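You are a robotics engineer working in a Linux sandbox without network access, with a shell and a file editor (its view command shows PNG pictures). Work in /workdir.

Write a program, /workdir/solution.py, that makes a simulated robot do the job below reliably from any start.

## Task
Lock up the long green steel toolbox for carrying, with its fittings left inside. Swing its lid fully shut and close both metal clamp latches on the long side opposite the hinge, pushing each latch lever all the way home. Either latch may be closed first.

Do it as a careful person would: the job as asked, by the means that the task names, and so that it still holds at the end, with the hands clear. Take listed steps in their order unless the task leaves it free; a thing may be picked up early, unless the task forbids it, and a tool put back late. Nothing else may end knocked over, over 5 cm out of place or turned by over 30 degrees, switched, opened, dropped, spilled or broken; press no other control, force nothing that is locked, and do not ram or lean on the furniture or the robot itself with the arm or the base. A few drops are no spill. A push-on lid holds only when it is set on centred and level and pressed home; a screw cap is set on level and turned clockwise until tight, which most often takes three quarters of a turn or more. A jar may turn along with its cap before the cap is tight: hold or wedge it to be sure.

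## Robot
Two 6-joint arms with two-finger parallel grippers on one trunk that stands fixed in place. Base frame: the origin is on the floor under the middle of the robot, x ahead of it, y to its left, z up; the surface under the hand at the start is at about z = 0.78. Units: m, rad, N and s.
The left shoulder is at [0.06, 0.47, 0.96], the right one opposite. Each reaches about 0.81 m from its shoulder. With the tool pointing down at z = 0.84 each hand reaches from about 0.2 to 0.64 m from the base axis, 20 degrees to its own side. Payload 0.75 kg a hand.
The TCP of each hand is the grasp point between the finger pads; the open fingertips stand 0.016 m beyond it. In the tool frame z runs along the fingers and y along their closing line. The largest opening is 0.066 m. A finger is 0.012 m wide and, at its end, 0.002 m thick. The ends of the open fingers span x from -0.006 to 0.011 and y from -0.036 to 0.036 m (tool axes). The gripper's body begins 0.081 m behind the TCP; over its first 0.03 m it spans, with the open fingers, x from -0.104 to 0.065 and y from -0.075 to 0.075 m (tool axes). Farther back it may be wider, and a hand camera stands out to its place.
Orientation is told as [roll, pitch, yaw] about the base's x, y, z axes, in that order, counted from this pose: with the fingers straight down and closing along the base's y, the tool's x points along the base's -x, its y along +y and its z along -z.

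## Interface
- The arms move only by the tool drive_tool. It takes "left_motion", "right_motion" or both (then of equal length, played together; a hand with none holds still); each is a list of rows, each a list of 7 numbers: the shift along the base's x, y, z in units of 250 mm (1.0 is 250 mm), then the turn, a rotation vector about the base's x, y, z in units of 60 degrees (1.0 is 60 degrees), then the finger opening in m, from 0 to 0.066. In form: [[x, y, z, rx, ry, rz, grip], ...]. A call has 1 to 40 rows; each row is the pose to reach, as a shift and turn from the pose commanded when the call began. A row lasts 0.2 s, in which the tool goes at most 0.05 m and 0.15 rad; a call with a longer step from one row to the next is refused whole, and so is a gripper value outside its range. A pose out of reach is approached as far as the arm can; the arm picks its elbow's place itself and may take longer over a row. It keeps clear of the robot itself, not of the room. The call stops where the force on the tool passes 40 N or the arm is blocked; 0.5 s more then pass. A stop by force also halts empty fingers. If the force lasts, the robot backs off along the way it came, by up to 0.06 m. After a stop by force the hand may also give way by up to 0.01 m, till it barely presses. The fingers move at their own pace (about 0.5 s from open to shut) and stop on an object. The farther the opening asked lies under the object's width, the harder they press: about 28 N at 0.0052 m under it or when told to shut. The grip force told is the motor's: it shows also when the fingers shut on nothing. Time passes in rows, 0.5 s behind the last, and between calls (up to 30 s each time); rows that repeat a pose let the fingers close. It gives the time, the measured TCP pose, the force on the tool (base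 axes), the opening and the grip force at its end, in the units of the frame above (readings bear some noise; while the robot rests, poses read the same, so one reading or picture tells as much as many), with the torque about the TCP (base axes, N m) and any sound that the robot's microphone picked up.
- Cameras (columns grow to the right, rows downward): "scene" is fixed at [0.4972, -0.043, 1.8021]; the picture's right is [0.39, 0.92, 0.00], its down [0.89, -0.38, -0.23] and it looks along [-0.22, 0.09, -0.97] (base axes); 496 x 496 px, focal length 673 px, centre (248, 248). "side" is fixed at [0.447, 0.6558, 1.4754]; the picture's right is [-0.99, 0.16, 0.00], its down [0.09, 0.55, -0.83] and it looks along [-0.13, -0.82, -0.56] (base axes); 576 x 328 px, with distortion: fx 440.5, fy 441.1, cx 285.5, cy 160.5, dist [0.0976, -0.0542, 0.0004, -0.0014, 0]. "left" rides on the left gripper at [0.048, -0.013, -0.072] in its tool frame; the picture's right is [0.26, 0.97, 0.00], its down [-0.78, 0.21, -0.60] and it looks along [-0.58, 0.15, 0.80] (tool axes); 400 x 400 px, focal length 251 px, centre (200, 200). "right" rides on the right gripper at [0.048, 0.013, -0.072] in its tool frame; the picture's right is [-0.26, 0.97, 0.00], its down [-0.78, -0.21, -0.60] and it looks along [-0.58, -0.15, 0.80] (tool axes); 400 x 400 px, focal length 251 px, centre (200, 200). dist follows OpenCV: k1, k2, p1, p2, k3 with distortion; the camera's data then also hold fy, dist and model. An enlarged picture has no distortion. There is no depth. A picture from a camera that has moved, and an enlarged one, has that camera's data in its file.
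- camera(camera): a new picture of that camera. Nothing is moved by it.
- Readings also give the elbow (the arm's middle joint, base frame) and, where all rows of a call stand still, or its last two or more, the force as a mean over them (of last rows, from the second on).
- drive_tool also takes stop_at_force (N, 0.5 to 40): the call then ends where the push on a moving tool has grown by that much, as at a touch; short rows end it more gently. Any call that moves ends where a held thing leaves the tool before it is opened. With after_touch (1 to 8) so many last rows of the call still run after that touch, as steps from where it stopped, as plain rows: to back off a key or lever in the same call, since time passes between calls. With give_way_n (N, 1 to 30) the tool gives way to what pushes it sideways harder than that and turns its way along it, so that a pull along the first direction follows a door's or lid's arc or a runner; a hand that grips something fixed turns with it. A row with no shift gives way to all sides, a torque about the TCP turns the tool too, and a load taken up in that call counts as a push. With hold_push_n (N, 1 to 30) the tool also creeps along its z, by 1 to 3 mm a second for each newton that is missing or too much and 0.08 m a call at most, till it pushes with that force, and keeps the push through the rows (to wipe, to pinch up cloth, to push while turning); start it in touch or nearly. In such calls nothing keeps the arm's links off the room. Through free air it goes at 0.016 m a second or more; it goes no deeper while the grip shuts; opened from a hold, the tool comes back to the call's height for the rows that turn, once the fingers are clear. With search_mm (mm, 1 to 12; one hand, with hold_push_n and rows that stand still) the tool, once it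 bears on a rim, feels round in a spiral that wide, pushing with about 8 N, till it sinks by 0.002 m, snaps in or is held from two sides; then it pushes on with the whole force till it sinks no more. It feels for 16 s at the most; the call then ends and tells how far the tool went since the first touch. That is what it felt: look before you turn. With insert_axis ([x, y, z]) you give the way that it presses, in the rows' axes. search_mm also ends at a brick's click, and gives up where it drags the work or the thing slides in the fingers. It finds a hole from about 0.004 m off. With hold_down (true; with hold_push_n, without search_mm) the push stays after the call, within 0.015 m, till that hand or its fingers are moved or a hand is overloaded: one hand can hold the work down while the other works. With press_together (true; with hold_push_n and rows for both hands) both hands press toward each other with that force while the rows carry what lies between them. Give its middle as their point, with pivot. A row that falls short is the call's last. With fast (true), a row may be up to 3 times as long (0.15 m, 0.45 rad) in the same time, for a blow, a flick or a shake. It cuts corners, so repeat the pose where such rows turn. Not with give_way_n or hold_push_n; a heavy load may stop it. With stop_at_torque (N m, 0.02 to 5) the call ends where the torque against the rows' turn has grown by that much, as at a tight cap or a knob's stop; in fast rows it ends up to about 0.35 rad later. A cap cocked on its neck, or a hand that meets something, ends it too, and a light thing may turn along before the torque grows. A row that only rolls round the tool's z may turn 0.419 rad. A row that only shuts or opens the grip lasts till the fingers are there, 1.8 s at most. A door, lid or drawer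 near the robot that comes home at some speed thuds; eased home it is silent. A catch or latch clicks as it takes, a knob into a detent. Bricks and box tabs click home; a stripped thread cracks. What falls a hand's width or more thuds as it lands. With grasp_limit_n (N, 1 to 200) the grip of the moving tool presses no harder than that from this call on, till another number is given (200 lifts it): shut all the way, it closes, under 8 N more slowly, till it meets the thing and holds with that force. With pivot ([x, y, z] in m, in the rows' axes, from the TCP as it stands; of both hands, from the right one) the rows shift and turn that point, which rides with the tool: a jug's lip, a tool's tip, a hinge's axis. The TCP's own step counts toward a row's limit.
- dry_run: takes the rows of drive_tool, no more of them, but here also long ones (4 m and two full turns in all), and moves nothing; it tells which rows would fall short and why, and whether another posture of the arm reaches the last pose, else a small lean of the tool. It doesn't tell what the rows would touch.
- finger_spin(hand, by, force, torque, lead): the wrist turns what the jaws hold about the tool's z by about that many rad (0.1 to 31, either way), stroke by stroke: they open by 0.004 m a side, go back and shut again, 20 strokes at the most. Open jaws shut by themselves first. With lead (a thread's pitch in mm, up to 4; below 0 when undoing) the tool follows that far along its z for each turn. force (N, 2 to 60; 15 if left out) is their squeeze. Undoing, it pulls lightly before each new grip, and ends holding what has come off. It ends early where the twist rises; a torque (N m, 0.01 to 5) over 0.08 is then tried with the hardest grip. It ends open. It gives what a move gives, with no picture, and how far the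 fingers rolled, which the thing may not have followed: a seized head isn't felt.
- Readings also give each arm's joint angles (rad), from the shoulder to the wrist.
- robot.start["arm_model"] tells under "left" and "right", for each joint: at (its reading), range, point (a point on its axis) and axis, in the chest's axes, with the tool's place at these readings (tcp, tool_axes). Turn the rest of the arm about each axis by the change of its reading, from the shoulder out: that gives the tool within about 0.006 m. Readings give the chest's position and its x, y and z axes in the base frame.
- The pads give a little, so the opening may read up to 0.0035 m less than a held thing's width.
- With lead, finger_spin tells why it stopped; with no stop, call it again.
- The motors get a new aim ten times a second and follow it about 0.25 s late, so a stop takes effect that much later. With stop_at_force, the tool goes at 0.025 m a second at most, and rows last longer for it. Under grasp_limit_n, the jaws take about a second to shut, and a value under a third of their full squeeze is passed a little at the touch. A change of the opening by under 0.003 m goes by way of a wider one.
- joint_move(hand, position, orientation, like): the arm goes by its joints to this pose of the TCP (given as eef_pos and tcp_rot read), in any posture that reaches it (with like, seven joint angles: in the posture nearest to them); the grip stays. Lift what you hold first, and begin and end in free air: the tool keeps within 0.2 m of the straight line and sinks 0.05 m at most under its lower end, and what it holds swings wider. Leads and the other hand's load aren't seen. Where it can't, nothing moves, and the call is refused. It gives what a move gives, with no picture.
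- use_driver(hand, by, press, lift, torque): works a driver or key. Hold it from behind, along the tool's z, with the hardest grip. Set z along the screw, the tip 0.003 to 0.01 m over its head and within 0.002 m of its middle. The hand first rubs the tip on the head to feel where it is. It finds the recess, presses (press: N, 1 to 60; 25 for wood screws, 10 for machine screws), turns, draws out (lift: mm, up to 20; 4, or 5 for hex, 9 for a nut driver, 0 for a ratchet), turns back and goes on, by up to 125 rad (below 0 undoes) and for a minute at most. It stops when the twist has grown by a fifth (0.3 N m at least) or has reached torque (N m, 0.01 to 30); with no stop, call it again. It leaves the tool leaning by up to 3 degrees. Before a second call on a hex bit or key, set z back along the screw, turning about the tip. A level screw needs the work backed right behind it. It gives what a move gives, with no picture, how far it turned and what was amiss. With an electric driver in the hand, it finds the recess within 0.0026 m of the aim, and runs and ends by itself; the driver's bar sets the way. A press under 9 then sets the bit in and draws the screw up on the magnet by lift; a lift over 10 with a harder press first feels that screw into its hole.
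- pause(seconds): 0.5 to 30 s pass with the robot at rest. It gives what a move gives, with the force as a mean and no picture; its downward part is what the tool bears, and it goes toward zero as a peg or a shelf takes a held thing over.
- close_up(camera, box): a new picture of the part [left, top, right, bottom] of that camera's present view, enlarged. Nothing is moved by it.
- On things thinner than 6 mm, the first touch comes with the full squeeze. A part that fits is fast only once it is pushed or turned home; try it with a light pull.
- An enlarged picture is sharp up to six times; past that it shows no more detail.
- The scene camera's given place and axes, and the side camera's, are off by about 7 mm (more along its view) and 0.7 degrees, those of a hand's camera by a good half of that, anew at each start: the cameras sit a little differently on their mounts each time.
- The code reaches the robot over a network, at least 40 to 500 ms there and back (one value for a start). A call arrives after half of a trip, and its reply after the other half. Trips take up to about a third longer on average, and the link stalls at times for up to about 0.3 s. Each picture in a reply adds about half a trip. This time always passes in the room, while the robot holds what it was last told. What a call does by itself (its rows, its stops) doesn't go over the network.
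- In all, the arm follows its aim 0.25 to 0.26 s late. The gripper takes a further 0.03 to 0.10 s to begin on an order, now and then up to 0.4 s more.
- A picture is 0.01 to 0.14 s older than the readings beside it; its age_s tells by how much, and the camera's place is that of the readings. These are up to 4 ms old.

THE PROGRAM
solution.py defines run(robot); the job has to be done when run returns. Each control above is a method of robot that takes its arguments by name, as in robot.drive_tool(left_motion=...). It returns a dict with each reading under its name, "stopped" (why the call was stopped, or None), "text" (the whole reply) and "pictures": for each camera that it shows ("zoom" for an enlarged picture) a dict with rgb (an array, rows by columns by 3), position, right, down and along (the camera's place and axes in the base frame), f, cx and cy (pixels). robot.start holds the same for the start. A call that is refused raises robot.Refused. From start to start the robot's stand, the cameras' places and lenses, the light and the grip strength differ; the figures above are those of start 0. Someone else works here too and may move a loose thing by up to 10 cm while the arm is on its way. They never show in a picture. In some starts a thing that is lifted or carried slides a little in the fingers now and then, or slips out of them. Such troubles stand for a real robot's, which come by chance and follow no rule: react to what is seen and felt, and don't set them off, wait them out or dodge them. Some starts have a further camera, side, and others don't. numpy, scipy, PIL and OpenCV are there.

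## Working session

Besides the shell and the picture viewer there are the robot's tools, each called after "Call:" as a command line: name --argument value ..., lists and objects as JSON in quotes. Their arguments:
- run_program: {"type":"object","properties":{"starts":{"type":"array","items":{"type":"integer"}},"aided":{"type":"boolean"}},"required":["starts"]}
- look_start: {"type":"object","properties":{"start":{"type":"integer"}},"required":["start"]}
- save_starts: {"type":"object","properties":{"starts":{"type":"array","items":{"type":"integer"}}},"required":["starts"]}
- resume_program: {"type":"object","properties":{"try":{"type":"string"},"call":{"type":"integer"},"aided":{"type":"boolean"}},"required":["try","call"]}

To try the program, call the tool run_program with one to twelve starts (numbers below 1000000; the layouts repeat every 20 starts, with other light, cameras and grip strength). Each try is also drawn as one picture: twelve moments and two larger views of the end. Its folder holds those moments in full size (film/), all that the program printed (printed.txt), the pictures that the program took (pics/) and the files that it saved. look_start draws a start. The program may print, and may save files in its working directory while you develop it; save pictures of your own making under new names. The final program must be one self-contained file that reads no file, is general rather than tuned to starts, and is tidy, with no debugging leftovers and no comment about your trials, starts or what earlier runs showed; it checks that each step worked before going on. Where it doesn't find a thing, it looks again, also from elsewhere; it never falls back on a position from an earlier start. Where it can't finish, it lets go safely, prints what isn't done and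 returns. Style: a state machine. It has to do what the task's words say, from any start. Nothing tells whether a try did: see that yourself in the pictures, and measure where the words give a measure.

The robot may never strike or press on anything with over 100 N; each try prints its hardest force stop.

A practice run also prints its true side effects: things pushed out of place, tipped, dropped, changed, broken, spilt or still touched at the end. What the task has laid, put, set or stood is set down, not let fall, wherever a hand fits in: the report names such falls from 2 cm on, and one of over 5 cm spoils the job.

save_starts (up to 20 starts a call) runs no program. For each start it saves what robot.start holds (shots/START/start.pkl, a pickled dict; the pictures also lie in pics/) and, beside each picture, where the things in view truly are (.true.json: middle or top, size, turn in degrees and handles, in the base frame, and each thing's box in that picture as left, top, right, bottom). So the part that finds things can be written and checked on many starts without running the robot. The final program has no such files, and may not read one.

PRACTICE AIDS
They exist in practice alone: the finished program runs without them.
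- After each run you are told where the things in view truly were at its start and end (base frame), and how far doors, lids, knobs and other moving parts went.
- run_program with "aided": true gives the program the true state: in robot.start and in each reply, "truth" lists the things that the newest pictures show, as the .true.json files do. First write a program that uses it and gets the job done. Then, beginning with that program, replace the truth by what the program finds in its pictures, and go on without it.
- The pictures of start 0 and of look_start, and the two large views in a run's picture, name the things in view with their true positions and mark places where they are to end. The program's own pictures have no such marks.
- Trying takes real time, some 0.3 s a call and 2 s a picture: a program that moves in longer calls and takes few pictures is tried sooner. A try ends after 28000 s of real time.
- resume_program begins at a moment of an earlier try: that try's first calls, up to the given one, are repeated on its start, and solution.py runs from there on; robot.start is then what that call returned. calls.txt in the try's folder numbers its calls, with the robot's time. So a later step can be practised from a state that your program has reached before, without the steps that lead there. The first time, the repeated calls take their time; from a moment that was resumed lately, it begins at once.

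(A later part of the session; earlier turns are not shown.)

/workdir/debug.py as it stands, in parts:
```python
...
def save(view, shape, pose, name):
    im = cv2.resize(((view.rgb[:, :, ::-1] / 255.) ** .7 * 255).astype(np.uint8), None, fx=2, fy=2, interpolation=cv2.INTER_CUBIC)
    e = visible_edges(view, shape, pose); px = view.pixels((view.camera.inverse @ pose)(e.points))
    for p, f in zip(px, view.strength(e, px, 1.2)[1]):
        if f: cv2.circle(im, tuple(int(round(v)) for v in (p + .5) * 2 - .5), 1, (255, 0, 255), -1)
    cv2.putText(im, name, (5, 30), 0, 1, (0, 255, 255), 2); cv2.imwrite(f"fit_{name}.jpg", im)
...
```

Call:
run_program --starts '[42,43,44,45,46,47,48,49,50,51,52,53]'

```text
start 42: the program ran to its end; ended at 280 s after 114 calls; force stops 0; side effects: none; picture: runs/019_start42/film.png
truly, at the start (base frame, m): green toolbox lid middle [0.586, 0.0, 0.942], turned to 115.0 degrees (shut 0.0, open 115.0); front green toolbox latch middle [0.356, -0.075, 0.87], turned to 110.0 degrees (shut 0.0, open 110.0); rear green toolbox latch middle [0.356, 0.085, 0.87], turned to 110.0 degrees (shut 0.0, open 110.0); thread tape spool middle [0.431, 0.075, 0.791], turned -1.0 degrees; hip-roof toolbox middle [0.45, 0.0, 0.836], turned 0.0 degrees; toilet flapper middle [0.45, 0.14, 0.799], turned -1.0 degrees; compression nut middle [0.429, -0.09, 0.792], turned 19.0 degrees; thread tape spool middle [0.468, 0.02, 0.791], turned -1.0 degrees; compression nut middle [0.47, -0.14, 0.792], turned -1.0 degrees; compression nut middle [0.47, -0.04, 0.792], turned 39.0 degrees
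truly, at the end (base frame, m): green toolbox lid middle [0.445, -0.005, 0.929], turned to -0.0 degrees (shut 0.0, open 115.0); front green toolbox latch middle [0.37, -0.081, 0.894], turned to 0.0 degrees (shut 0.0, open 110.0); rear green toolbox latch middle [0.368, 0.079, 0.894], turned to 0.0 degrees (shut 0.0, open 110.0); green toolbox handle middle [0.475, -0.006, 0.956], turned to 180.0 degrees (shut 0.0, open 180.0); toilet flapper middle [0.444, 0.135, 0.799], turned 0.0 degrees; compression nut middle [0.426, -0.096, 0.792], turned 20.0 degrees; thread tape spool middle [0.426, 0.069, 0.791], turned 0.0 degrees
truly, parts that move: green toolbox lid turns from 0 (shut) to 115 (open) degrees: 115 at the start, -0 to 115 on the way, -0 at the end; front green toolbox latch turns from 0 (shut) to 110 (open) degrees: 110 at the start, -0 to 110 on the way, 0 at the end; rear green toolbox latch turns from 0 (shut) to 110 (open) degrees: 110 at the start, -0 to 110 on the way, 0 at the end; inner red case latch turns from 0 (shut) to 110 (open) degrees: 0 at the start, 0 to 0 on the way, 0 at the end; bit case lid turns from 0 (shut) to 100 (open) degrees: -0 at the start, -0 to -0 on the way, -0 at the end; red case lid turns from 0 (shut) to 100 (open) degrees: -0 at the start, -0 to -0 on the way, -0 at the end; carton end flap turns from -70 (shut) to 40 (open) degrees: -0.1 at the start, -0.1 to -0.1 on the way, -0.1 at the end; carton bottom flap turns from -100 (shut) to 30 (open) degrees: 0.1 at the start, 0.1 to 0.1 on the way, 0.1 at the end
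Done: the lid is shut and both latches are closed.

start 43: the program ran to its end; ended at 300 s after 116 calls; force stops 0; side effects: none; picture: runs/019_start43/film.png
truly, at the start (base frame, m): green toolbox lid middle [0.586, 0.05, 0.942], turned to 115.0 degrees (shut 0.0, open 115.0); front green toolbox latch middle [0.356, -0.025, 0.87], turned to 110.0 degrees (shut 0.0, open 110.0); rear green toolbox latch middle [0.356, 0.135, 0.87], turned to 110.0 degrees (shut 0.0, open 110.0); toilet flapper middle [0.45, 0.19, 0.799], turned -1.0 degrees; thread tape spool middle [0.431, 0.125, 0.791], turned -1.0 degrees; hip-roof toolbox middle [0.45, 0.05, 0.836], turned 0.0 degrees; compression nut middle [0.429, -0.04, 0.792], turned 19.0 degrees; compression nut middle [0.47, -0.09, 0.792], turned -1.0 degrees; thread tape spool middle [0.468, 0.07, 0.791], turned -1.0 degrees; compression nut middle [0.47, 0.01, 0.792], turned 39.0 degrees
truly, at the end (base frame, m): green toolbox lid middle [0.448, 0.054, 0.929], turned to -0.0 degrees (shut 0.0, open 115.0); front green toolbox latch middle [0.37, -0.02, 0.894], turned to 0.0 degrees (shut 0.0, open 110.0); rear green toolbox latch middle [0.372, 0.14, 0.894], turned to 0.0 degrees (shut 0.0, open 110.0); green toolbox handle middle [0.477, 0.053, 0.956], turned to 180.0 degrees (shut 0.0, open 180.0); toilet flapper middle [0.45, 0.195, 0.799], turned -1.0 degrees; thread tape spool middle [0.431, 0.13, 0.791], turned -1.0 degrees; hip-roof toolbox middle [0.448, 0.054, 0.836], turned -1.0 degrees; compression nut middle [0.467, -0.087, 0.792], turned -1.0 degrees
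truly, parts that move: green toolbox lid turns from 0 (shut) to 115 (open) degrees: 115 at the start, -0 to 115 on the way, -0 at the end; front green toolbox latch turns from 0 (shut) to 110 (open) degrees: 110 at the start, -0 to 110 on the way, 0 at the end; rear green toolbox latch turns from 0 (shut) to 110 (open) degrees: 110 at the start, -0 to 110 on the way, 0 at the end; inner red case latch turns from 0 (shut) to 110 (open) degrees: 0 at the start, 0 to 0 on the way, 0 at the end; bit case lid turns from 0 (shut) to 100 (open) degrees: -0 at the start, -0 to -0 on the way, -0 at the end; red case lid turns from 0 (shut) to 100 (open) degrees: -0 at the start, -0 to -0 on the way, -0 at the end; carton bottom flap turns from -100 (shut) to 30 (open) degrees: 0.1 at the start, 0.1 to 0.1 on the way, 0.1 at the end; carton end flap turns from -70 (shut) to 40 (open) degrees: -0.1 at the start, -0.1 to -0.1 on the way, -0.1 at the end
Done: the lid is shut and both latches are closed.

start 44: the program ran to its end; ended at 321 s after 115 calls; force stops 0; side effects: none; picture: runs/019_start44/film.png
truly, at the start (base frame, m): green toolbox lid middle [0.586, -0.05, 0.942], turned to 115.0 degrees (shut 0.0, open 115.0); front green toolbox latch middle [0.356, -0.125, 0.87], turned to 110.0 degrees (shut 0.0, open 110.0); rear green toolbox latch middle [0.356, 0.035, 0.87], turned to 110.0 degrees (shut 0.0, open 110.0); compression nut middle [0.429, -0.14, 0.792], turned 19.0 degrees; hip-roof toolbox middle [0.45, -0.05, 0.836], turned 0.0 degrees; thread tape spool middle [0.431, 0.025, 0.791], turned -1.0 degrees; toilet flapper middle [0.45, 0.09, 0.799], turned -1.0 degrees; compression nut middle [0.47, -0.19, 0.792], turned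 -1.0 degrees; compression nut middle [0.47, -0.09, 0.792], turned 39.0 degrees; thread tape spool middle [0.468, -0.03, 0.791], turned -1.0 degrees
truly, at the end (base frame, m): green toolbox lid middle [0.449, -0.053, 0.929], turned to -0.0 degrees (shut 0.0, open 115.0); front green toolbox latch middle [0.372, -0.127, 0.894], turned to 0.0 degrees (shut 0.0, open 110.0); rear green toolbox latch middle [0.374, 0.033, 0.894], turned to 0.0 degrees (shut 0.0, open 110.0); green toolbox handle middle [0.479, -0.054, 0.956], turned to 180.0 degrees (shut 0.0, open 180.0); compression nut middle [0.468, -0.194, 0.792], turned -1.0 degrees; compression nut middle [0.429, -0.143, 0.792], turned 19.0 degrees; hip-roof toolbox middle [0.45, -0.053, 0.836], turned -1.0 degrees; compression nut middle [0.469, -0.093, 0.792], turned 39.0 degrees
truly, parts that move: green toolbox lid turns from 0 (shut) to 115 (open) degrees: 115 at the start, -0 to 115 on the way, -0 at the end; front green toolbox latch turns from 0 (shut) to 110 (open) degrees: 110 at the start, -0 to 110 on the way, 0 at the end; rear green toolbox latch turns from 0 (shut) to 110 (open) degrees: 110 at the start, -0 to 110 on the way, 0 at the end; inner red case latch turns from 0 (shut) to 110 (open) degrees: 0 at the start, 0 to 0 on the way, 0 at the end; bit case latch turns from 0 (shut) to 100 (open) degrees: -0 at the start, -0 to -0 on the way, -0 at the end; bit case lid turns from 0 (shut) to 100 (open) degrees: -0 at the start, -0 to -0 on the way, -0 at the end; red case lid turns from 0 (shut) to 100 (open) degrees: -0 at the start, -0 to -0 on the way, -0 at the end; carton end flap turns from -70 (shut) to 40 (open) degrees: -0.1 at the start, -0.1 to -0.1 on the way, -0.1 at the end
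Done: the lid is shut and both latches are closed.

start 45: the program ran to its end; ended at 267 s after 116 calls; force stops 0; side effects: none; picture: runs/019_start45/film.png
truly, at the start (base frame, m): green toolbox lid middle [0.586, 0.0, 0.942], turned to 115.0 degrees (shut 0.0, open 115.0); front green toolbox latch middle [0.356, -0.075, 0.87], turned to 110.0 degrees (shut 0.0, open 110.0); rear green toolbox latch middle [0.356, 0.085, 0.87], turned to 110.0 degrees (shut 0.0, open 110.0); hip-roof toolbox middle [0.45, 0.0, 0.836], turned 0.0 degrees; compression nut middle [0.429, -0.09, 0.792], turned 19.0 degrees; thread tape spool middle [0.431, 0.075, 0.791], turned -1.0 degrees; toilet flapper middle [0.45, 0.14, 0.799], turned -1.0 degrees; compression nut middle [0.47, -0.14, 0.792], turned -1.0 degrees; compression nut middle [0.47, -0.04, 0.792], turned 39.0 degrees; thread tape spool middle [0.468, 0.02, 0.791], turned -1.0 degrees
truly, at the end (base frame, m): green toolbox lid middle [0.457, 0.001, 0.929], turned to -0.0 degrees (shut 0.0, open 115.0); front green toolbox latch middle [0.379, -0.073, 0.894], turned to 0.1 degrees (shut 0.0, open 110.0); rear green toolbox latch middle [0.381, 0.087, 0.894], turned to 0.0 degrees (shut 0.0, open 110.0); green toolbox handle middle [0.486, 0.0, 0.956], turned to 180.0 degrees (shut 0.0, open 180.0); toilet flapper middle [0.458, 0.142, 0.799], turned -1.0 degrees; compression nut middle [0.475, -0.14, 0.792], turned -2.0 degrees; compression nut middle [0.435, -0.089, 0.792], turned 18.0 degrees; thread tape spool middle [0.439, 0.077, 0.791], turned -1.0 degrees
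truly, parts that move: green toolbox lid turns from 0 (shut) to 115 (open) degrees: 115 at the start, -0 to 115 on the way, -0 at the end; front green toolbox latch turns from 0 (shut) to 110 (open) degrees: 110 at the start, 0.1 to 110 on the way, 0.1 at the end; rear green toolbox latch turns from 0 (shut) to 110 (open) degrees: 110 at the start, -0 to 110 on the way, 0 at the end; inner red case latch turns from 0 (shut) to 110 (open) degrees: 0 at the start, 0 to 0 on the way, 0 at the end; bit case latch turns from 0 (shut) to 100 (open) degrees: -0 at the start, -0 to -0 on the way, -0 at the end; bit case lid turns from 0 (shut) to 100 (open) degrees: -0 at the start, -0 to -0 on the way, -0 at the end; red case lid turns from 0 (shut) to 100 (open) degrees: -0 at the start, -0 to -0 on the way, -0 at the end; carton bottom flap turns from -100 (shut) to 30 (open) degrees: 0.1 at the start, 0.1 to 0.1 on the way, 0.1 at the end
The right lever was let go early: stopped in row 2 (right hand): the held thing left the tool; the commanded pose is now the measured one
Done: the lid is shut and both latches are closed.

start 46: the program ran to its end; ended at 287 s after 117 calls; force stops 0; side effects: none; picture: runs/019_start46/film.png
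truly, at the start (base frame, m): green toolbox lid middle [0.586, 0.05, 0.942], turned to 115.0 degrees (shut 0.0, open 115.0); front green toolbox latch middle [0.356, -0.025, 0.87], turned to 110.0 degrees (shut 0.0, open 110.0); rear green toolbox latch middle [0.356, 0.135, 0.87], turned to 110.0 degrees (shut 0.0, open 110.0); compression nut middle [0.429, -0.04, 0.792], turned 19.0 degrees; toilet flapper middle [0.45, 0.19, 0.799], turned -1.0 degrees; thread tape spool middle [0.432, 0.125, 0.791], turned -1.0 degrees; hip-roof toolbox middle [0.45, 0.05, 0.836], turned 0.0 degrees; compression nut middle [0.47, -0.09, 0.792], turned -1.0 degrees; compression nut middle [0.47, 0.01, 0.792], turned 39.0 degrees; thread tape spool middle [0.468, 0.07, 0.791], turned -1.0 degrees
truly, at the end (base frame, m): green toolbox lid middle [0.449, 0.046, 0.929], turned to -0.0 degrees (shut 0.0, open 115.0); front green toolbox latch middle [0.372, -0.029, 0.894], turned to 0.0 degrees (shut 0.0, open 110.0); rear green toolbox latch middle [0.372, 0.131, 0.894], turned to 0.0 degrees (shut 0.0, open 110.0); green toolbox handle middle [0.478, 0.045, 0.956], turned to 180.0 degrees (shut 0.0, open 180.0); toilet flapper middle [0.449, 0.186, 0.799], turned -1.0 degrees; thread tape spool middle [0.431, 0.121, 0.791], turned -1.0 degrees; compression nut middle [0.469, -0.094, 0.792], turned -1.0 degrees; hip-roof toolbox middle [0.449, 0.046, 0.836], turned 0.0 degrees; compression nut middle [0.429, -0.044, 0.792], turned 19.0 degrees
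truly, parts that move: green toolbox lid turns from 0 (shut) to 115 (open) degrees: 115 at the start, -0 to 115 on the way, -0 at the end; front green toolbox latch turns from 0 (shut) to 110 (open) degrees: 110 at the start, -0 to 110 on the way, 0 at the end; rear green toolbox latch turns from 0 (shut) to 110 (open) degrees: 110 at the start, -0 to 110 on the way, 0 at the end; inner red case latch turns from 0 (shut) to 110 (open) degrees: 0 at the start, 0 to 0 on the way, 0 at the end; bit case lid turns from 0 (shut) to 100 (open) degrees: -0 at the start, -0 to -0 on the way, -0 at the end; red case lid turns from 0 (shut) to 100 (open) degrees: -0 at the start, -0 to -0 on the way, -0 at the end; carton end flap turns from -70 (shut) to 40 (open) degrees: -0.1 at the start, -0.1 to -0.1 on the way, -0.1 at the end; carton bottom flap turns from -100 (shut) to 30 (open) degrees: 0.1 at the start, 0.1 to 0.1 on the way, 0.1 at the end
Done: the lid is shut and both latches are closed.

start 47: the program ran to its end; ended at 288 s after 114 calls; force stops 0; side effects: none; picture: runs/019_start47/film.png
truly, at the start (base frame, m): green toolbox lid middle [0.586, -0.05, 0.942], turned to 115.0 degrees (shut 0.0, open 115.0); front green toolbox latch middle [0.356, -0.125, 0.87], turned to 110.0 degrees (shut 0.0, open 110.0); rear green toolbox latch middle [0.356, 0.035, 0.87], turned to 110.0 degrees (shut 0.0, open 110.0); compression nut middle [0.429, -0.14, 0.792], turned 19.0 degrees; thread tape spool middle [0.431, 0.025, 0.791], turned -1.0 degrees; toilet flapper middle [0.45, 0.09, 0.799], turned -1.0 degrees; hip-roof toolbox middle [0.45, -0.05, 0.836], turned 0.0 degrees; compression nut middle [0.47, -0.19, 0.792], turned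 -1.0 degrees; compression nut middle [0.47, -0.09, 0.792], turned 39.0 degrees; thread tape spool middle [0.468, -0.03, 0.791], turned -1.0 degrees
truly, at the end (base frame, m): green toolbox lid middle [0.447, -0.047, 0.929], turned to -0.0 degrees (shut 0.0, open 115.0); front green toolbox latch middle [0.371, -0.122, 0.894], turned to 0.0 degrees (shut 0.0, open 110.0); rear green toolbox latch middle [0.37, 0.038, 0.894], turned to 0.0 degrees (shut 0.0, open 110.0); green toolbox handle middle [0.476, -0.047, 0.956], turned to 180.0 degrees (shut 0.0, open 180.0); compression nut middle [0.468, -0.187, 0.792], turned 0.0 degrees; compression nut middle [0.427, -0.137, 0.792], turned 20.0 degrees; toilet flapper middle [0.446, 0.094, 0.799], turned 0.0 degrees; hip-roof toolbox middle [0.447, -0.047, 0.836], turned 0.0 degrees; compression nut middle [0.467, -0.087, 0.792], turned 40.0 degrees
truly, parts that move: green toolbox lid turns from 0 (shut) to 115 (open) degrees: 115 at the start, -0 to 115 on the way, -0 at the end; front green toolbox latch turns from 0 (shut) to 110 (open) degrees: 110 at the start, -0 to 110 on the way, 0 at the end; rear green toolbox latch turns from 0 (shut) to 110 (open) degrees: 110 at the start, -0 to 110 on the way, 0 at the end; inner red case latch turns from 0 (shut) to 110 (open) degrees: 0 at the start, 0 to 0 on the way, 0 at the end; bit case latch turns from 0 (shut) to 100 (open) degrees: -0 at the start, -0 to -0 on the way, -0 at the end; bit case lid turns from 0 (shut) to 100 (open) degrees: -0 at the start, -0 to -0 on the way, -0 at the end; red case lid turns from 0 (shut) to 100 (open) degrees: -0 at the start, -0 to -0 on the way, -0 at the end; carton bottom flap turns from -100 (shut) to 30 (open) degrees: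 0.1 at the start, 0.1 to 0.1 on the way, 0.1 at the end
Done: the lid is shut and both latches are closed.

start 48: the program ran to its end; ended at 266 s after 119 calls; force stops 0; side effects: none; picture: runs/019_start48/film.png
truly, at the start (base frame, m): green toolbox lid middle [0.586, 0.0, 0.942], turned to 115.0 degrees (shut 0.0, open 115.0); front green toolbox latch middle [0.356, -0.075, 0.87], turned to 110.0 degrees (shut 0.0, open 110.0); rear green toolbox latch middle [0.356, 0.085, 0.87], turned to 110.0 degrees (shut 0.0, open 110.0); compression nut middle [0.429, -0.09, 0.792], turned 19.0 degrees; thread tape spool middle [0.431, 0.075, 0.791], turned -1.0 degrees; hip-roof toolbox middle [0.45, 0.0, 0.836], turned 0.0 degrees; toilet flapper middle [0.45, 0.14, 0.799], turned -1.0 degrees; compression nut middle [0.47, -0.14, 0.792], turned -1.0 degrees; compression nut middle [0.47, -0.04, 0.792], turned 39.0 degrees; thread tape spool middle [0.468, 0.02, 0.791], turned -1.0 degrees
truly, at the end (base frame, m): green toolbox lid middle [0.449, -0.002, 0.929], turned to -0.0 degrees (shut 0.0, open 115.0); front green toolbox latch middle [0.37, -0.075, 0.894], turned to 0.0 degrees (shut 0.0, open 110.0); rear green toolbox latch middle [0.374, 0.085, 0.894], turned to 0.0 degrees (shut 0.0, open 110.0); green toolbox handle middle [0.478, -0.003, 0.956], turned to 180.0 degrees (shut 0.0, open 180.0); toilet flapper middle [0.452, 0.139, 0.799], turned -2.0 degrees; compression nut middle [0.466, -0.143, 0.792], turned -2.0 degrees; compression nut middle [0.427, -0.091, 0.792], turned 18.0 degrees; thread tape spool middle [0.432, 0.074, 0.791], turned -2.0 degrees
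truly, parts that move: green toolbox lid turns from 0 (shut) to 115 (open) degrees: 115 at the start, -0 to 115 on the way, -0 at the end; front green toolbox latch turns from 0 (shut) to 110 (open) degrees: 110 at the start, -0 to 110 on the way, 0 at the end; rear green toolbox latch turns from 0 (shut) to 110 (open) degrees: 110 at the start, -0 to 110 on the way, 0 at the end; inner red case latch turns from 0 (shut) to 110 (open) degrees: 0 at the start, 0 to 0 on the way, 0 at the end; bit case lid turns from 0 (shut) to 100 (open) degrees: -0 at the start, -0 to -0 on the way, -0 at the end; red case lid turns from 0 (shut) to 100 (open) degrees: -0 at the start, -0 to -0 on the way, -0 at the end; outer red case latch turns from 0 (shut) to 110 (open) degrees: 0 at the start, 0 to 0 on the way, 0 at the end; carton bottom flap turns from -100 (shut) to 30 (open) degrees: 0.1 at the start, 0.1 to 0.1 on the way, 0.1 at the end
Done: the lid is shut and both latches are closed.

start 49: the program ran to its end; ended at 279 s after 116 calls; force stops 0; side effects: none; picture: runs/019_start49/film.png
truly, at the start (base frame, m): green toolbox lid middle [0.586, 0.05, 0.942], turned to 115.0 degrees (shut 0.0, open 115.0); front green toolbox latch middle [0.356, -0.025, 0.87], turned to 110.0 degrees (shut 0.0, open 110.0); rear green toolbox latch middle [0.356, 0.135, 0.87], turned to 110.0 degrees (shut 0.0, open 110.0); hip-roof toolbox middle [0.45, 0.05, 0.836], turned 0.0 degrees; thread tape spool middle [0.431, 0.125, 0.791], turned -1.0 degrees; toilet flapper middle [0.45, 0.19, 0.799], turned -1.0 degrees; thread tape spool middle [0.468, 0.07, 0.791], turned -1.0 degrees; compression nut middle [0.429, -0.04, 0.792], turned 19.0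 degrees; compression nut middle [0.47, 0.01, 0.792], turned 39.0 degrees; bit case latch middle [0.592, -0.411, 0.825], turned to -0.0 degrees (shut 0.0, open 100.0)
truly, at the end (base frame, m): green toolbox lid middle [0.449, 0.047, 0.929], turned to -0.0 degrees (shut 0.0, open 115.0); front green toolbox latch middle [0.373, -0.028, 0.894], turned to 0.0 degrees (shut 0.0, open 110.0); rear green toolbox latch middle [0.372, 0.132, 0.894], turned to 0.0 degrees (shut 0.0, open 110.0); green toolbox handle middle [0.479, 0.047, 0.956], turned to 180.0 degrees (shut 0.0, open 180.0); toilet flapper middle [0.449, 0.187, 0.799], turned 0.0 degrees; thread tape spool middle [0.431, 0.122, 0.791], turned 0.0 degrees; hip-roof toolbox middle [0.449, 0.047, 0.836], turned 0.0 degrees
truly, parts that move: green toolbox lid turns from 0 (shut) to 115 (open) degrees: 115 at the start, -0 to 115 on the way, -0 at the end; front green toolbox latch turns from 0 (shut) to 110 (open) degrees: 110 at the start, -0 to 110 on the way, 0 at the end; rear green toolbox latch turns from 0 (shut) to 110 (open) degrees: 110 at the start, -0 to 110 on the way, 0 at the end; bit case latch turns from 0 (shut) to 100 (open) degrees: -0 at the start, -0 to -0 on the way, -0 at the end; inner red case latch turns from 0 (shut) to 110 (open) degrees: 0 at the start, 0 to 0 on the way, 0 at the end; bit case lid turns from 0 (shut) to 100 (open) degrees: -0 at the start, -0 to -0 on the way, -0 at the end; red case lid turns from 0 (shut) to 100 (open) degrees: -0 at the start, -0 to -0 on the way, -0 at the end; carton end flap turns from -70 (shut) to 40 (open) degrees: -0.1 at the start, -0.1 to -0.1 on the way, -0.1 at the end
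Done: the lid is shut and both latches are closed.

start 50: the program ran to its end; ended at 290 s after 118 calls; force stops 0; side effects: none; picture: runs/019_start50/film.png
truly, at the start (base frame, m): green toolbox lid middle [0.586, -0.05, 0.942], turned to 115.0 degrees (shut 0.0, open 115.0); front green toolbox latch middle [0.356, -0.125, 0.87], turned to 110.0 degrees (shut 0.0, open 110.0); rear green toolbox latch middle [0.356, 0.035, 0.87], turned to 110.0 degrees (shut 0.0, open 110.0); compression nut middle [0.429, -0.14, 0.792], turned 19.0 degrees; hip-roof toolbox middle [0.45, -0.05, 0.836], turned 0.0 degrees; thread tape spool middle [0.431, 0.025, 0.791], turned -1.0 degrees; toilet flapper middle [0.45, 0.09, 0.799], turned -1.0 degrees; compression nut middle [0.469, -0.19, 0.792], turned -1.0 degrees; compression nut middle [0.47, -0.09, 0.792], turned 39.0 degrees; thread tape spool middle [0.468, -0.03, 0.791], turned -1.0 degrees
truly, at the end (base frame, m): green toolbox lid middle [0.448, -0.048, 0.929], turned to -0.0 degrees (shut 0.0, open 115.0); front green toolbox latch middle [0.374, -0.125, 0.894], turned to 0.0 degrees (shut 0.0, open 110.0); rear green toolbox latch middle [0.369, 0.035, 0.894], turned to 0.0 degrees (shut 0.0, open 110.0); green toolbox handle middle [0.478, -0.048, 0.956], turned to 180.0 degrees (shut 0.0, open 180.0); compression nut middle [0.431, -0.139, 0.792], turned 21.0 degrees; compression nut middle [0.473, -0.188, 0.792], turned 1.0 degrees; toilet flapper middle [0.444, 0.092, 0.799], turned 1.0 degrees; hip-roof toolbox middle [0.449, -0.048, 0.836], turned 2.0 degrees; compression nut middle [0.47, -0.087, 0.792], turned 41.0 degrees
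truly, parts that move: green toolbox lid turns from 0 (shut) to 115 (open) degrees: 115 at the start, -0 to 115 on the way, -0 at the end; front green toolbox latch turns from 0 (shut) to 110 (open) degrees: 110 at the start, -0 to 110 on the way, 0 at the end; rear green toolbox latch turns from 0 (shut) to 110 (open) degrees: 110 at the start, -0 to 110 on the way, 0 at the end; inner red case latch turns from 0 (shut) to 110 (open) degrees: 0 at the start, 0 to 0 on the way, 0 at the end; bit case lid turns from 0 (shut) to 100 (open) degrees: -0 at the start, -0 to -0 on the way, -0 at the end; red case lid turns from 0 (shut) to 100 (open) degrees: -0 at the start, -0 to -0 on the way, -0 at the end; carton bottom flap turns from -100 (shut) to 30 (open) degrees: 0.1 at the start, 0.1 to 0.1 on the way, 0.1 at the end; carton end flap turns from -70 (shut) to 40 (open) degrees: -0.1 at the start, -0.1 to -0.1 on the way, -0.1 at the end
Done: the lid is shut and both latches are closed.

start 51: the program ran to its end; ended at 265 s after 118 calls; force stops 0; side effects: none; picture: runs/019_start51/film.png
truly, at the start (base frame, m): green toolbox lid middle [0.586, 0.0, 0.942], turned to 115.0 degrees (shut 0.0, open 115.0); front green toolbox latch middle [0.356, -0.075, 0.87], turned to 110.0 degrees (shut 0.0, open 110.0); rear green toolbox latch middle [0.356, 0.085, 0.87], turned to 110.0 degrees (shut 0.0, open 110.0); compression nut middle [0.429, -0.09, 0.792], turned 19.0 degrees; hip-roof toolbox middle [0.45, 0.0, 0.836], turned 0.0 degrees; compression nut middle [0.47, -0.14, 0.792], turned -1.0 degrees; thread tape spool middle [0.431, 0.075, 0.791], turned -1.0 degrees; compression nut middle [0.47, -0.04, 0.792], turned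 39.0 degrees; toilet flapper middle [0.45, 0.14, 0.799], turned -1.0 degrees; thread tape spool middle [0.468, 0.02, 0.791], turned -1.0 degrees
truly, at the end (base frame, m): green toolbox lid middle [0.446, 0.0, 0.929], turned to -0.0 degrees (shut 0.0, open 115.0); front green toolbox latch middle [0.37, -0.076, 0.894], turned to 0.0 degrees (shut 0.0, open 110.0); rear green toolbox latch middle [0.369, 0.084, 0.894], turned to 0.0 degrees (shut 0.0, open 110.0); green toolbox handle middle [0.476, -0.001, 0.956], turned to 180.0 degrees (shut 0.0, open 180.0); toilet flapper middle [0.445, 0.14, 0.799], turned 0.0 degrees; compression nut middle [0.468, -0.141, 0.792], turned 0.0 degrees; compression nut middle [0.427, -0.091, 0.792], turned 20.0 degrees; thread tape spool middle [0.428, 0.075, 0.791], turned 0.0 degrees
truly, parts that move: green toolbox lid turns from 0 (shut) to 115 (open) degrees: 115 at the start, -0 to 115 on the way, -0 at the end; front green toolbox latch turns from 0 (shut) to 110 (open) degrees: 110 at the start, -0 to 110 on the way, 0 at the end; rear green toolbox latch turns from 0 (shut) to 110 (open) degrees: 110 at the start, -0 to 110 on the way, 0 at the end; inner red case latch turns from 0 (shut) to 110 (open) degrees: 0 at the start, 0 to 0 on the way, 0 at the end; bit case latch turns from 0 (shut) to 100 (open) degrees: -0 at the start, -0 to -0 on the way, -0 at the end; bit case lid turns from 0 (shut) to 100 (open) degrees: -0 at the start, -0 to -0 on the way, -0 at the end; red case lid turns from 0 (shut) to 100 (open) degrees: -0 at the start, -0 to -0 on the way, -0 at the end; carton bottom flap turns from -100 (shut) to 30 (open) degrees: 0.1 at the start, 0.1 to 0.1 on the way, 0.1 at the end
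Done: the lid is shut and both latches are closed.

start 52: the program ran to its end; ended at 312 s after 114 calls; force stops 0; side effects: none; picture: runs/019_start52/film.png
truly, at the start (base frame, m): green toolbox lid middle [0.586, -0.05, 0.942], turned to 115.0 degrees (shut 0.0, open 115.0); front green toolbox latch middle [0.356, -0.125, 0.87], turned to 110.0 degrees (shut 0.0, open 110.0); rear green toolbox latch middle [0.356, 0.035, 0.87], turned to 110.0 degrees (shut 0.0, open 110.0); hip-roof toolbox middle [0.45, -0.05, 0.836], turned 0.0 degrees; toilet flapper middle [0.45, 0.09, 0.799], turned -1.0 degrees; compression nut middle [0.429, -0.14, 0.792], turned 19.0 degrees; thread tape spool middle [0.431, 0.025, 0.791], turned -1.0 degrees; compression nut middle [0.47, -0.09, 0.792], turned 39.0 degrees; compression nut middle [0.469, -0.19, 0.792], turned -1.0 degrees; thread tape spool middle [0.468, -0.03, 0.791], turned -1.0 degrees
truly, at the end (base frame, m): green toolbox lid middle [0.45, -0.05, 0.929], turned to -0.0 degrees (shut 0.0, open 115.0); front green toolbox latch middle [0.373, -0.124, 0.894], turned to 0.0 degrees (shut 0.0, open 110.0); rear green toolbox latch middle [0.374, 0.036, 0.894], turned to 0.0 degrees (shut 0.0, open 110.0); green toolbox handle middle [0.48, -0.051, 0.956], turned to 180.0 degrees (shut 0.0, open 180.0); compression nut middle [0.43, -0.14, 0.792], turned 19.0 degrees; compression nut middle [0.469, -0.19, 0.792], turned -1.0 degrees; hip-roof toolbox middle [0.45, -0.05, 0.836], turned 0.0 degrees; toilet flapper middle [0.451, 0.091, 0.799], turned -1.0 degrees; compression nut middle [0.47, -0.09, 0.792], turned 39.0 degrees
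truly, parts that move: green toolbox lid turns from 0 (shut) to 115 (open) degrees: 115 at the start, -0 to 115 on the way, -0 at the end; front green toolbox latch turns from 0 (shut) to 110 (open) degrees: 110 at the start, -0 to 110 on the way, 0 at the end; rear green toolbox latch turns from 0 (shut) to 110 (open) degrees: 110 at the start, -0 to 110 on the way, 0 at the end; inner red case latch turns from 0 (shut) to 110 (open) degrees: 0 at the start, 0 to 0 on the way, 0 at the end; bit case lid turns from 0 (shut) to 100 (open) degrees: -0 at the start, -0 to -0 on the way, -0 at the end; red case lid turns from 0 (shut) to 100 (open) degrees: -0 at the start, -0 to -0 on the way, -0 at the end; carton end flap turns from -70 (shut) to 40 (open) degrees: -0.1 at the start, -0.1 to -0.1 on the way, -0.1 at the end; outer red case latch turns from 0 (shut) to 110 (open) degrees: 0 at the start, 0 to 0 on the way, 0 at the end
Done: the lid is shut and both latches are closed.

start 53: the program ran to its end; ended at 269 s after 114 calls; force stops 0; side effects: none; picture: runs/019_start53/film.png
truly, at the start (base frame, m): green toolbox lid middle [0.586, 0.0, 0.942], turned to 115.0 degrees (shut 0.0, open 115.0); front green toolbox latch middle [0.356, -0.075, 0.87], turned to 110.0 degrees (shut 0.0, open 110.0); rear green toolbox latch middle [0.356, 0.085, 0.87], turned to 110.0 degrees (shut 0.0, open 110.0); compression nut middle [0.429, -0.09, 0.792], turned 19.0 degrees; compression nut middle [0.47, -0.14, 0.792], turned -1.0 degrees; thread tape spool middle [0.431, 0.075, 0.791], turned -1.0 degrees; hip-roof toolbox middle [0.45, 0.0, 0.836], turned 0.0 degrees; toilet flapper middle [0.45, 0.14, 0.799], turned -1.0 degrees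; compression nut middle [0.47, -0.04, 0.792], turned 39.0 degrees; thread tape spool middle [0.468, 0.02, 0.791], turned -1.0 degrees
truly, at the end (base frame, m): green toolbox lid middle [0.45, 0.001, 0.929], turned to -0.0 degrees (shut 0.0, open 115.0); front green toolbox latch middle [0.375, -0.075, 0.894], turned to 0.0 degrees (shut 0.0, open 110.0); rear green toolbox latch middle [0.373, 0.085, 0.894], turned to 0.0 degrees (shut 0.0, open 110.0); green toolbox handle middle [0.48, 0.001, 0.956], turned to 180.0 degrees (shut 0.0, open 180.0); toilet flapper middle [0.449, 0.141, 0.799], turned 0.0 degrees; compression nut middle [0.473, -0.139, 0.792], turned 0.0 degrees; compression nut middle [0.432, -0.089, 0.792], turned 20.0 degrees; thread tape spool middle [0.432, 0.076, 0.791], turned 0.0 degrees
truly, parts that move: green toolbox lid turns from 0 (shut) to 115 (open) degrees: 115 at the start, -0 to 115 on the way, -0 at the end; front green toolbox latch turns from 0 (shut) to 110 (open) degrees: 110 at the start, -0 to 110 on the way, 0 at the end; rear green toolbox latch turns from 0 (shut) to 110 (open) degrees: 110 at the start, -0 to 110 on the way, 0 at the end; inner red case latch turns from 0 (shut) to 110 (open) degrees: 0 at the start, 0 to 0 on the way, 0 at the end; bit case lid turns from 0 (shut) to 100 (open) degrees: -0 at the start, -0 to -0 on the way, -0 at the end; red case lid turns from 0 (shut) to 100 (open) degrees: -0 at the start, -0 to -0 on the way, -0 at the end; carton bottom flap turns from -100 (shut) to 30 (open) degrees: 0.1 at the start, 0.1 to 0.1 on the way, 0.1 at the end; carton end flap turns from -70 (shut) to 40 (open) degrees: -0.1 at the start, -0.1 to -0.1 on the way, -0.1 at the end
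Done: the lid is shut and both latches are closed.
```

```bash
cd /workdir && python3 - <<'EOF'
from PIL import Image, ImageDraw
import glob
M=Image.new('RGB',(4*300,3*300))
for i,s in enumerate(range(42,54)):
    im=Image.open(sorted(glob.glob(f'runs/019_start{s}/film/*.png'))[-1]).convert('RGB').resize((300,300))
    ImageDraw.Draw(im).text((5,5),str(s),fill=(255,255,0));M.paste(im,(i%4*300,i//4*300))
M.save('ends_019.png')
EOF
cmp solution.py runs/019_start53/solution.py && echo "solution.py is the file that was tried"
```

```text
solution.py is the file that was tried
```

View /workdir/ends_019.png

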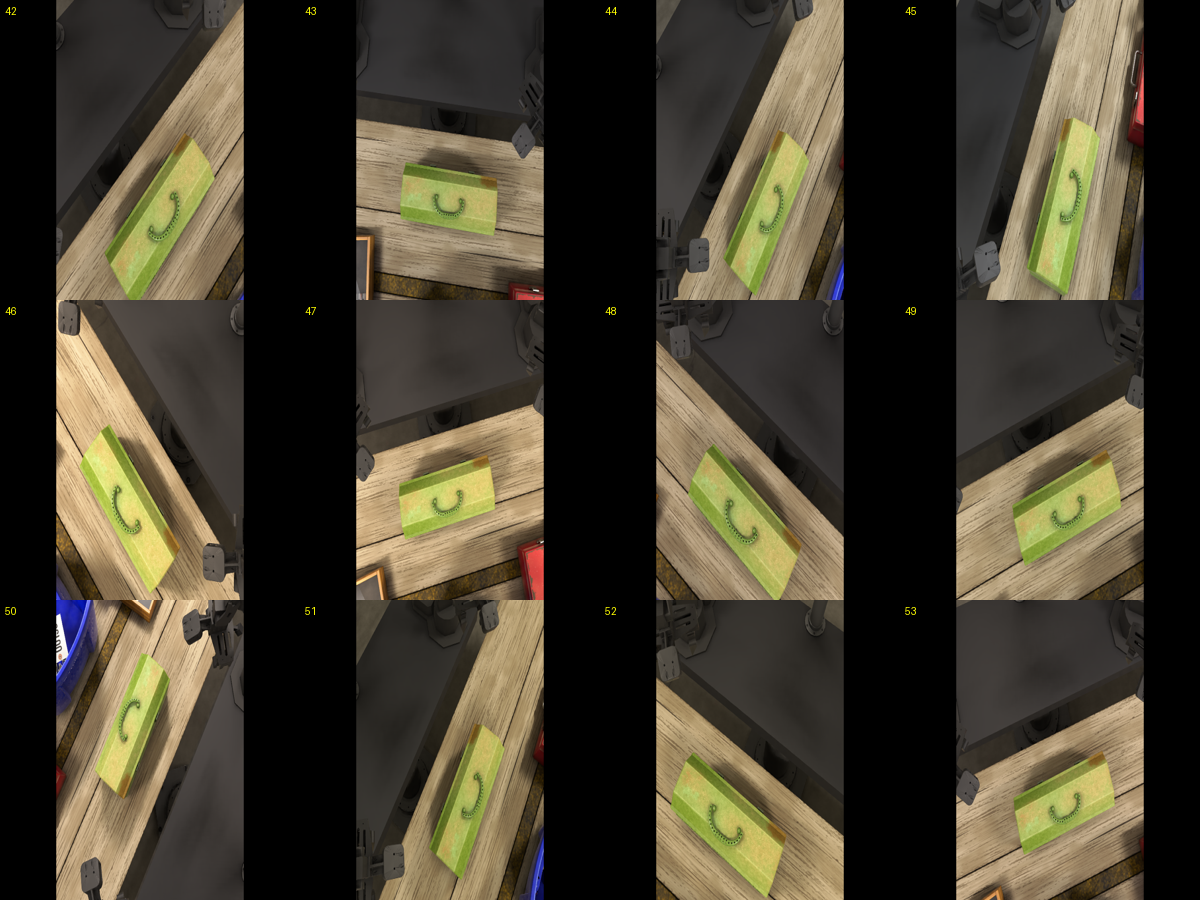

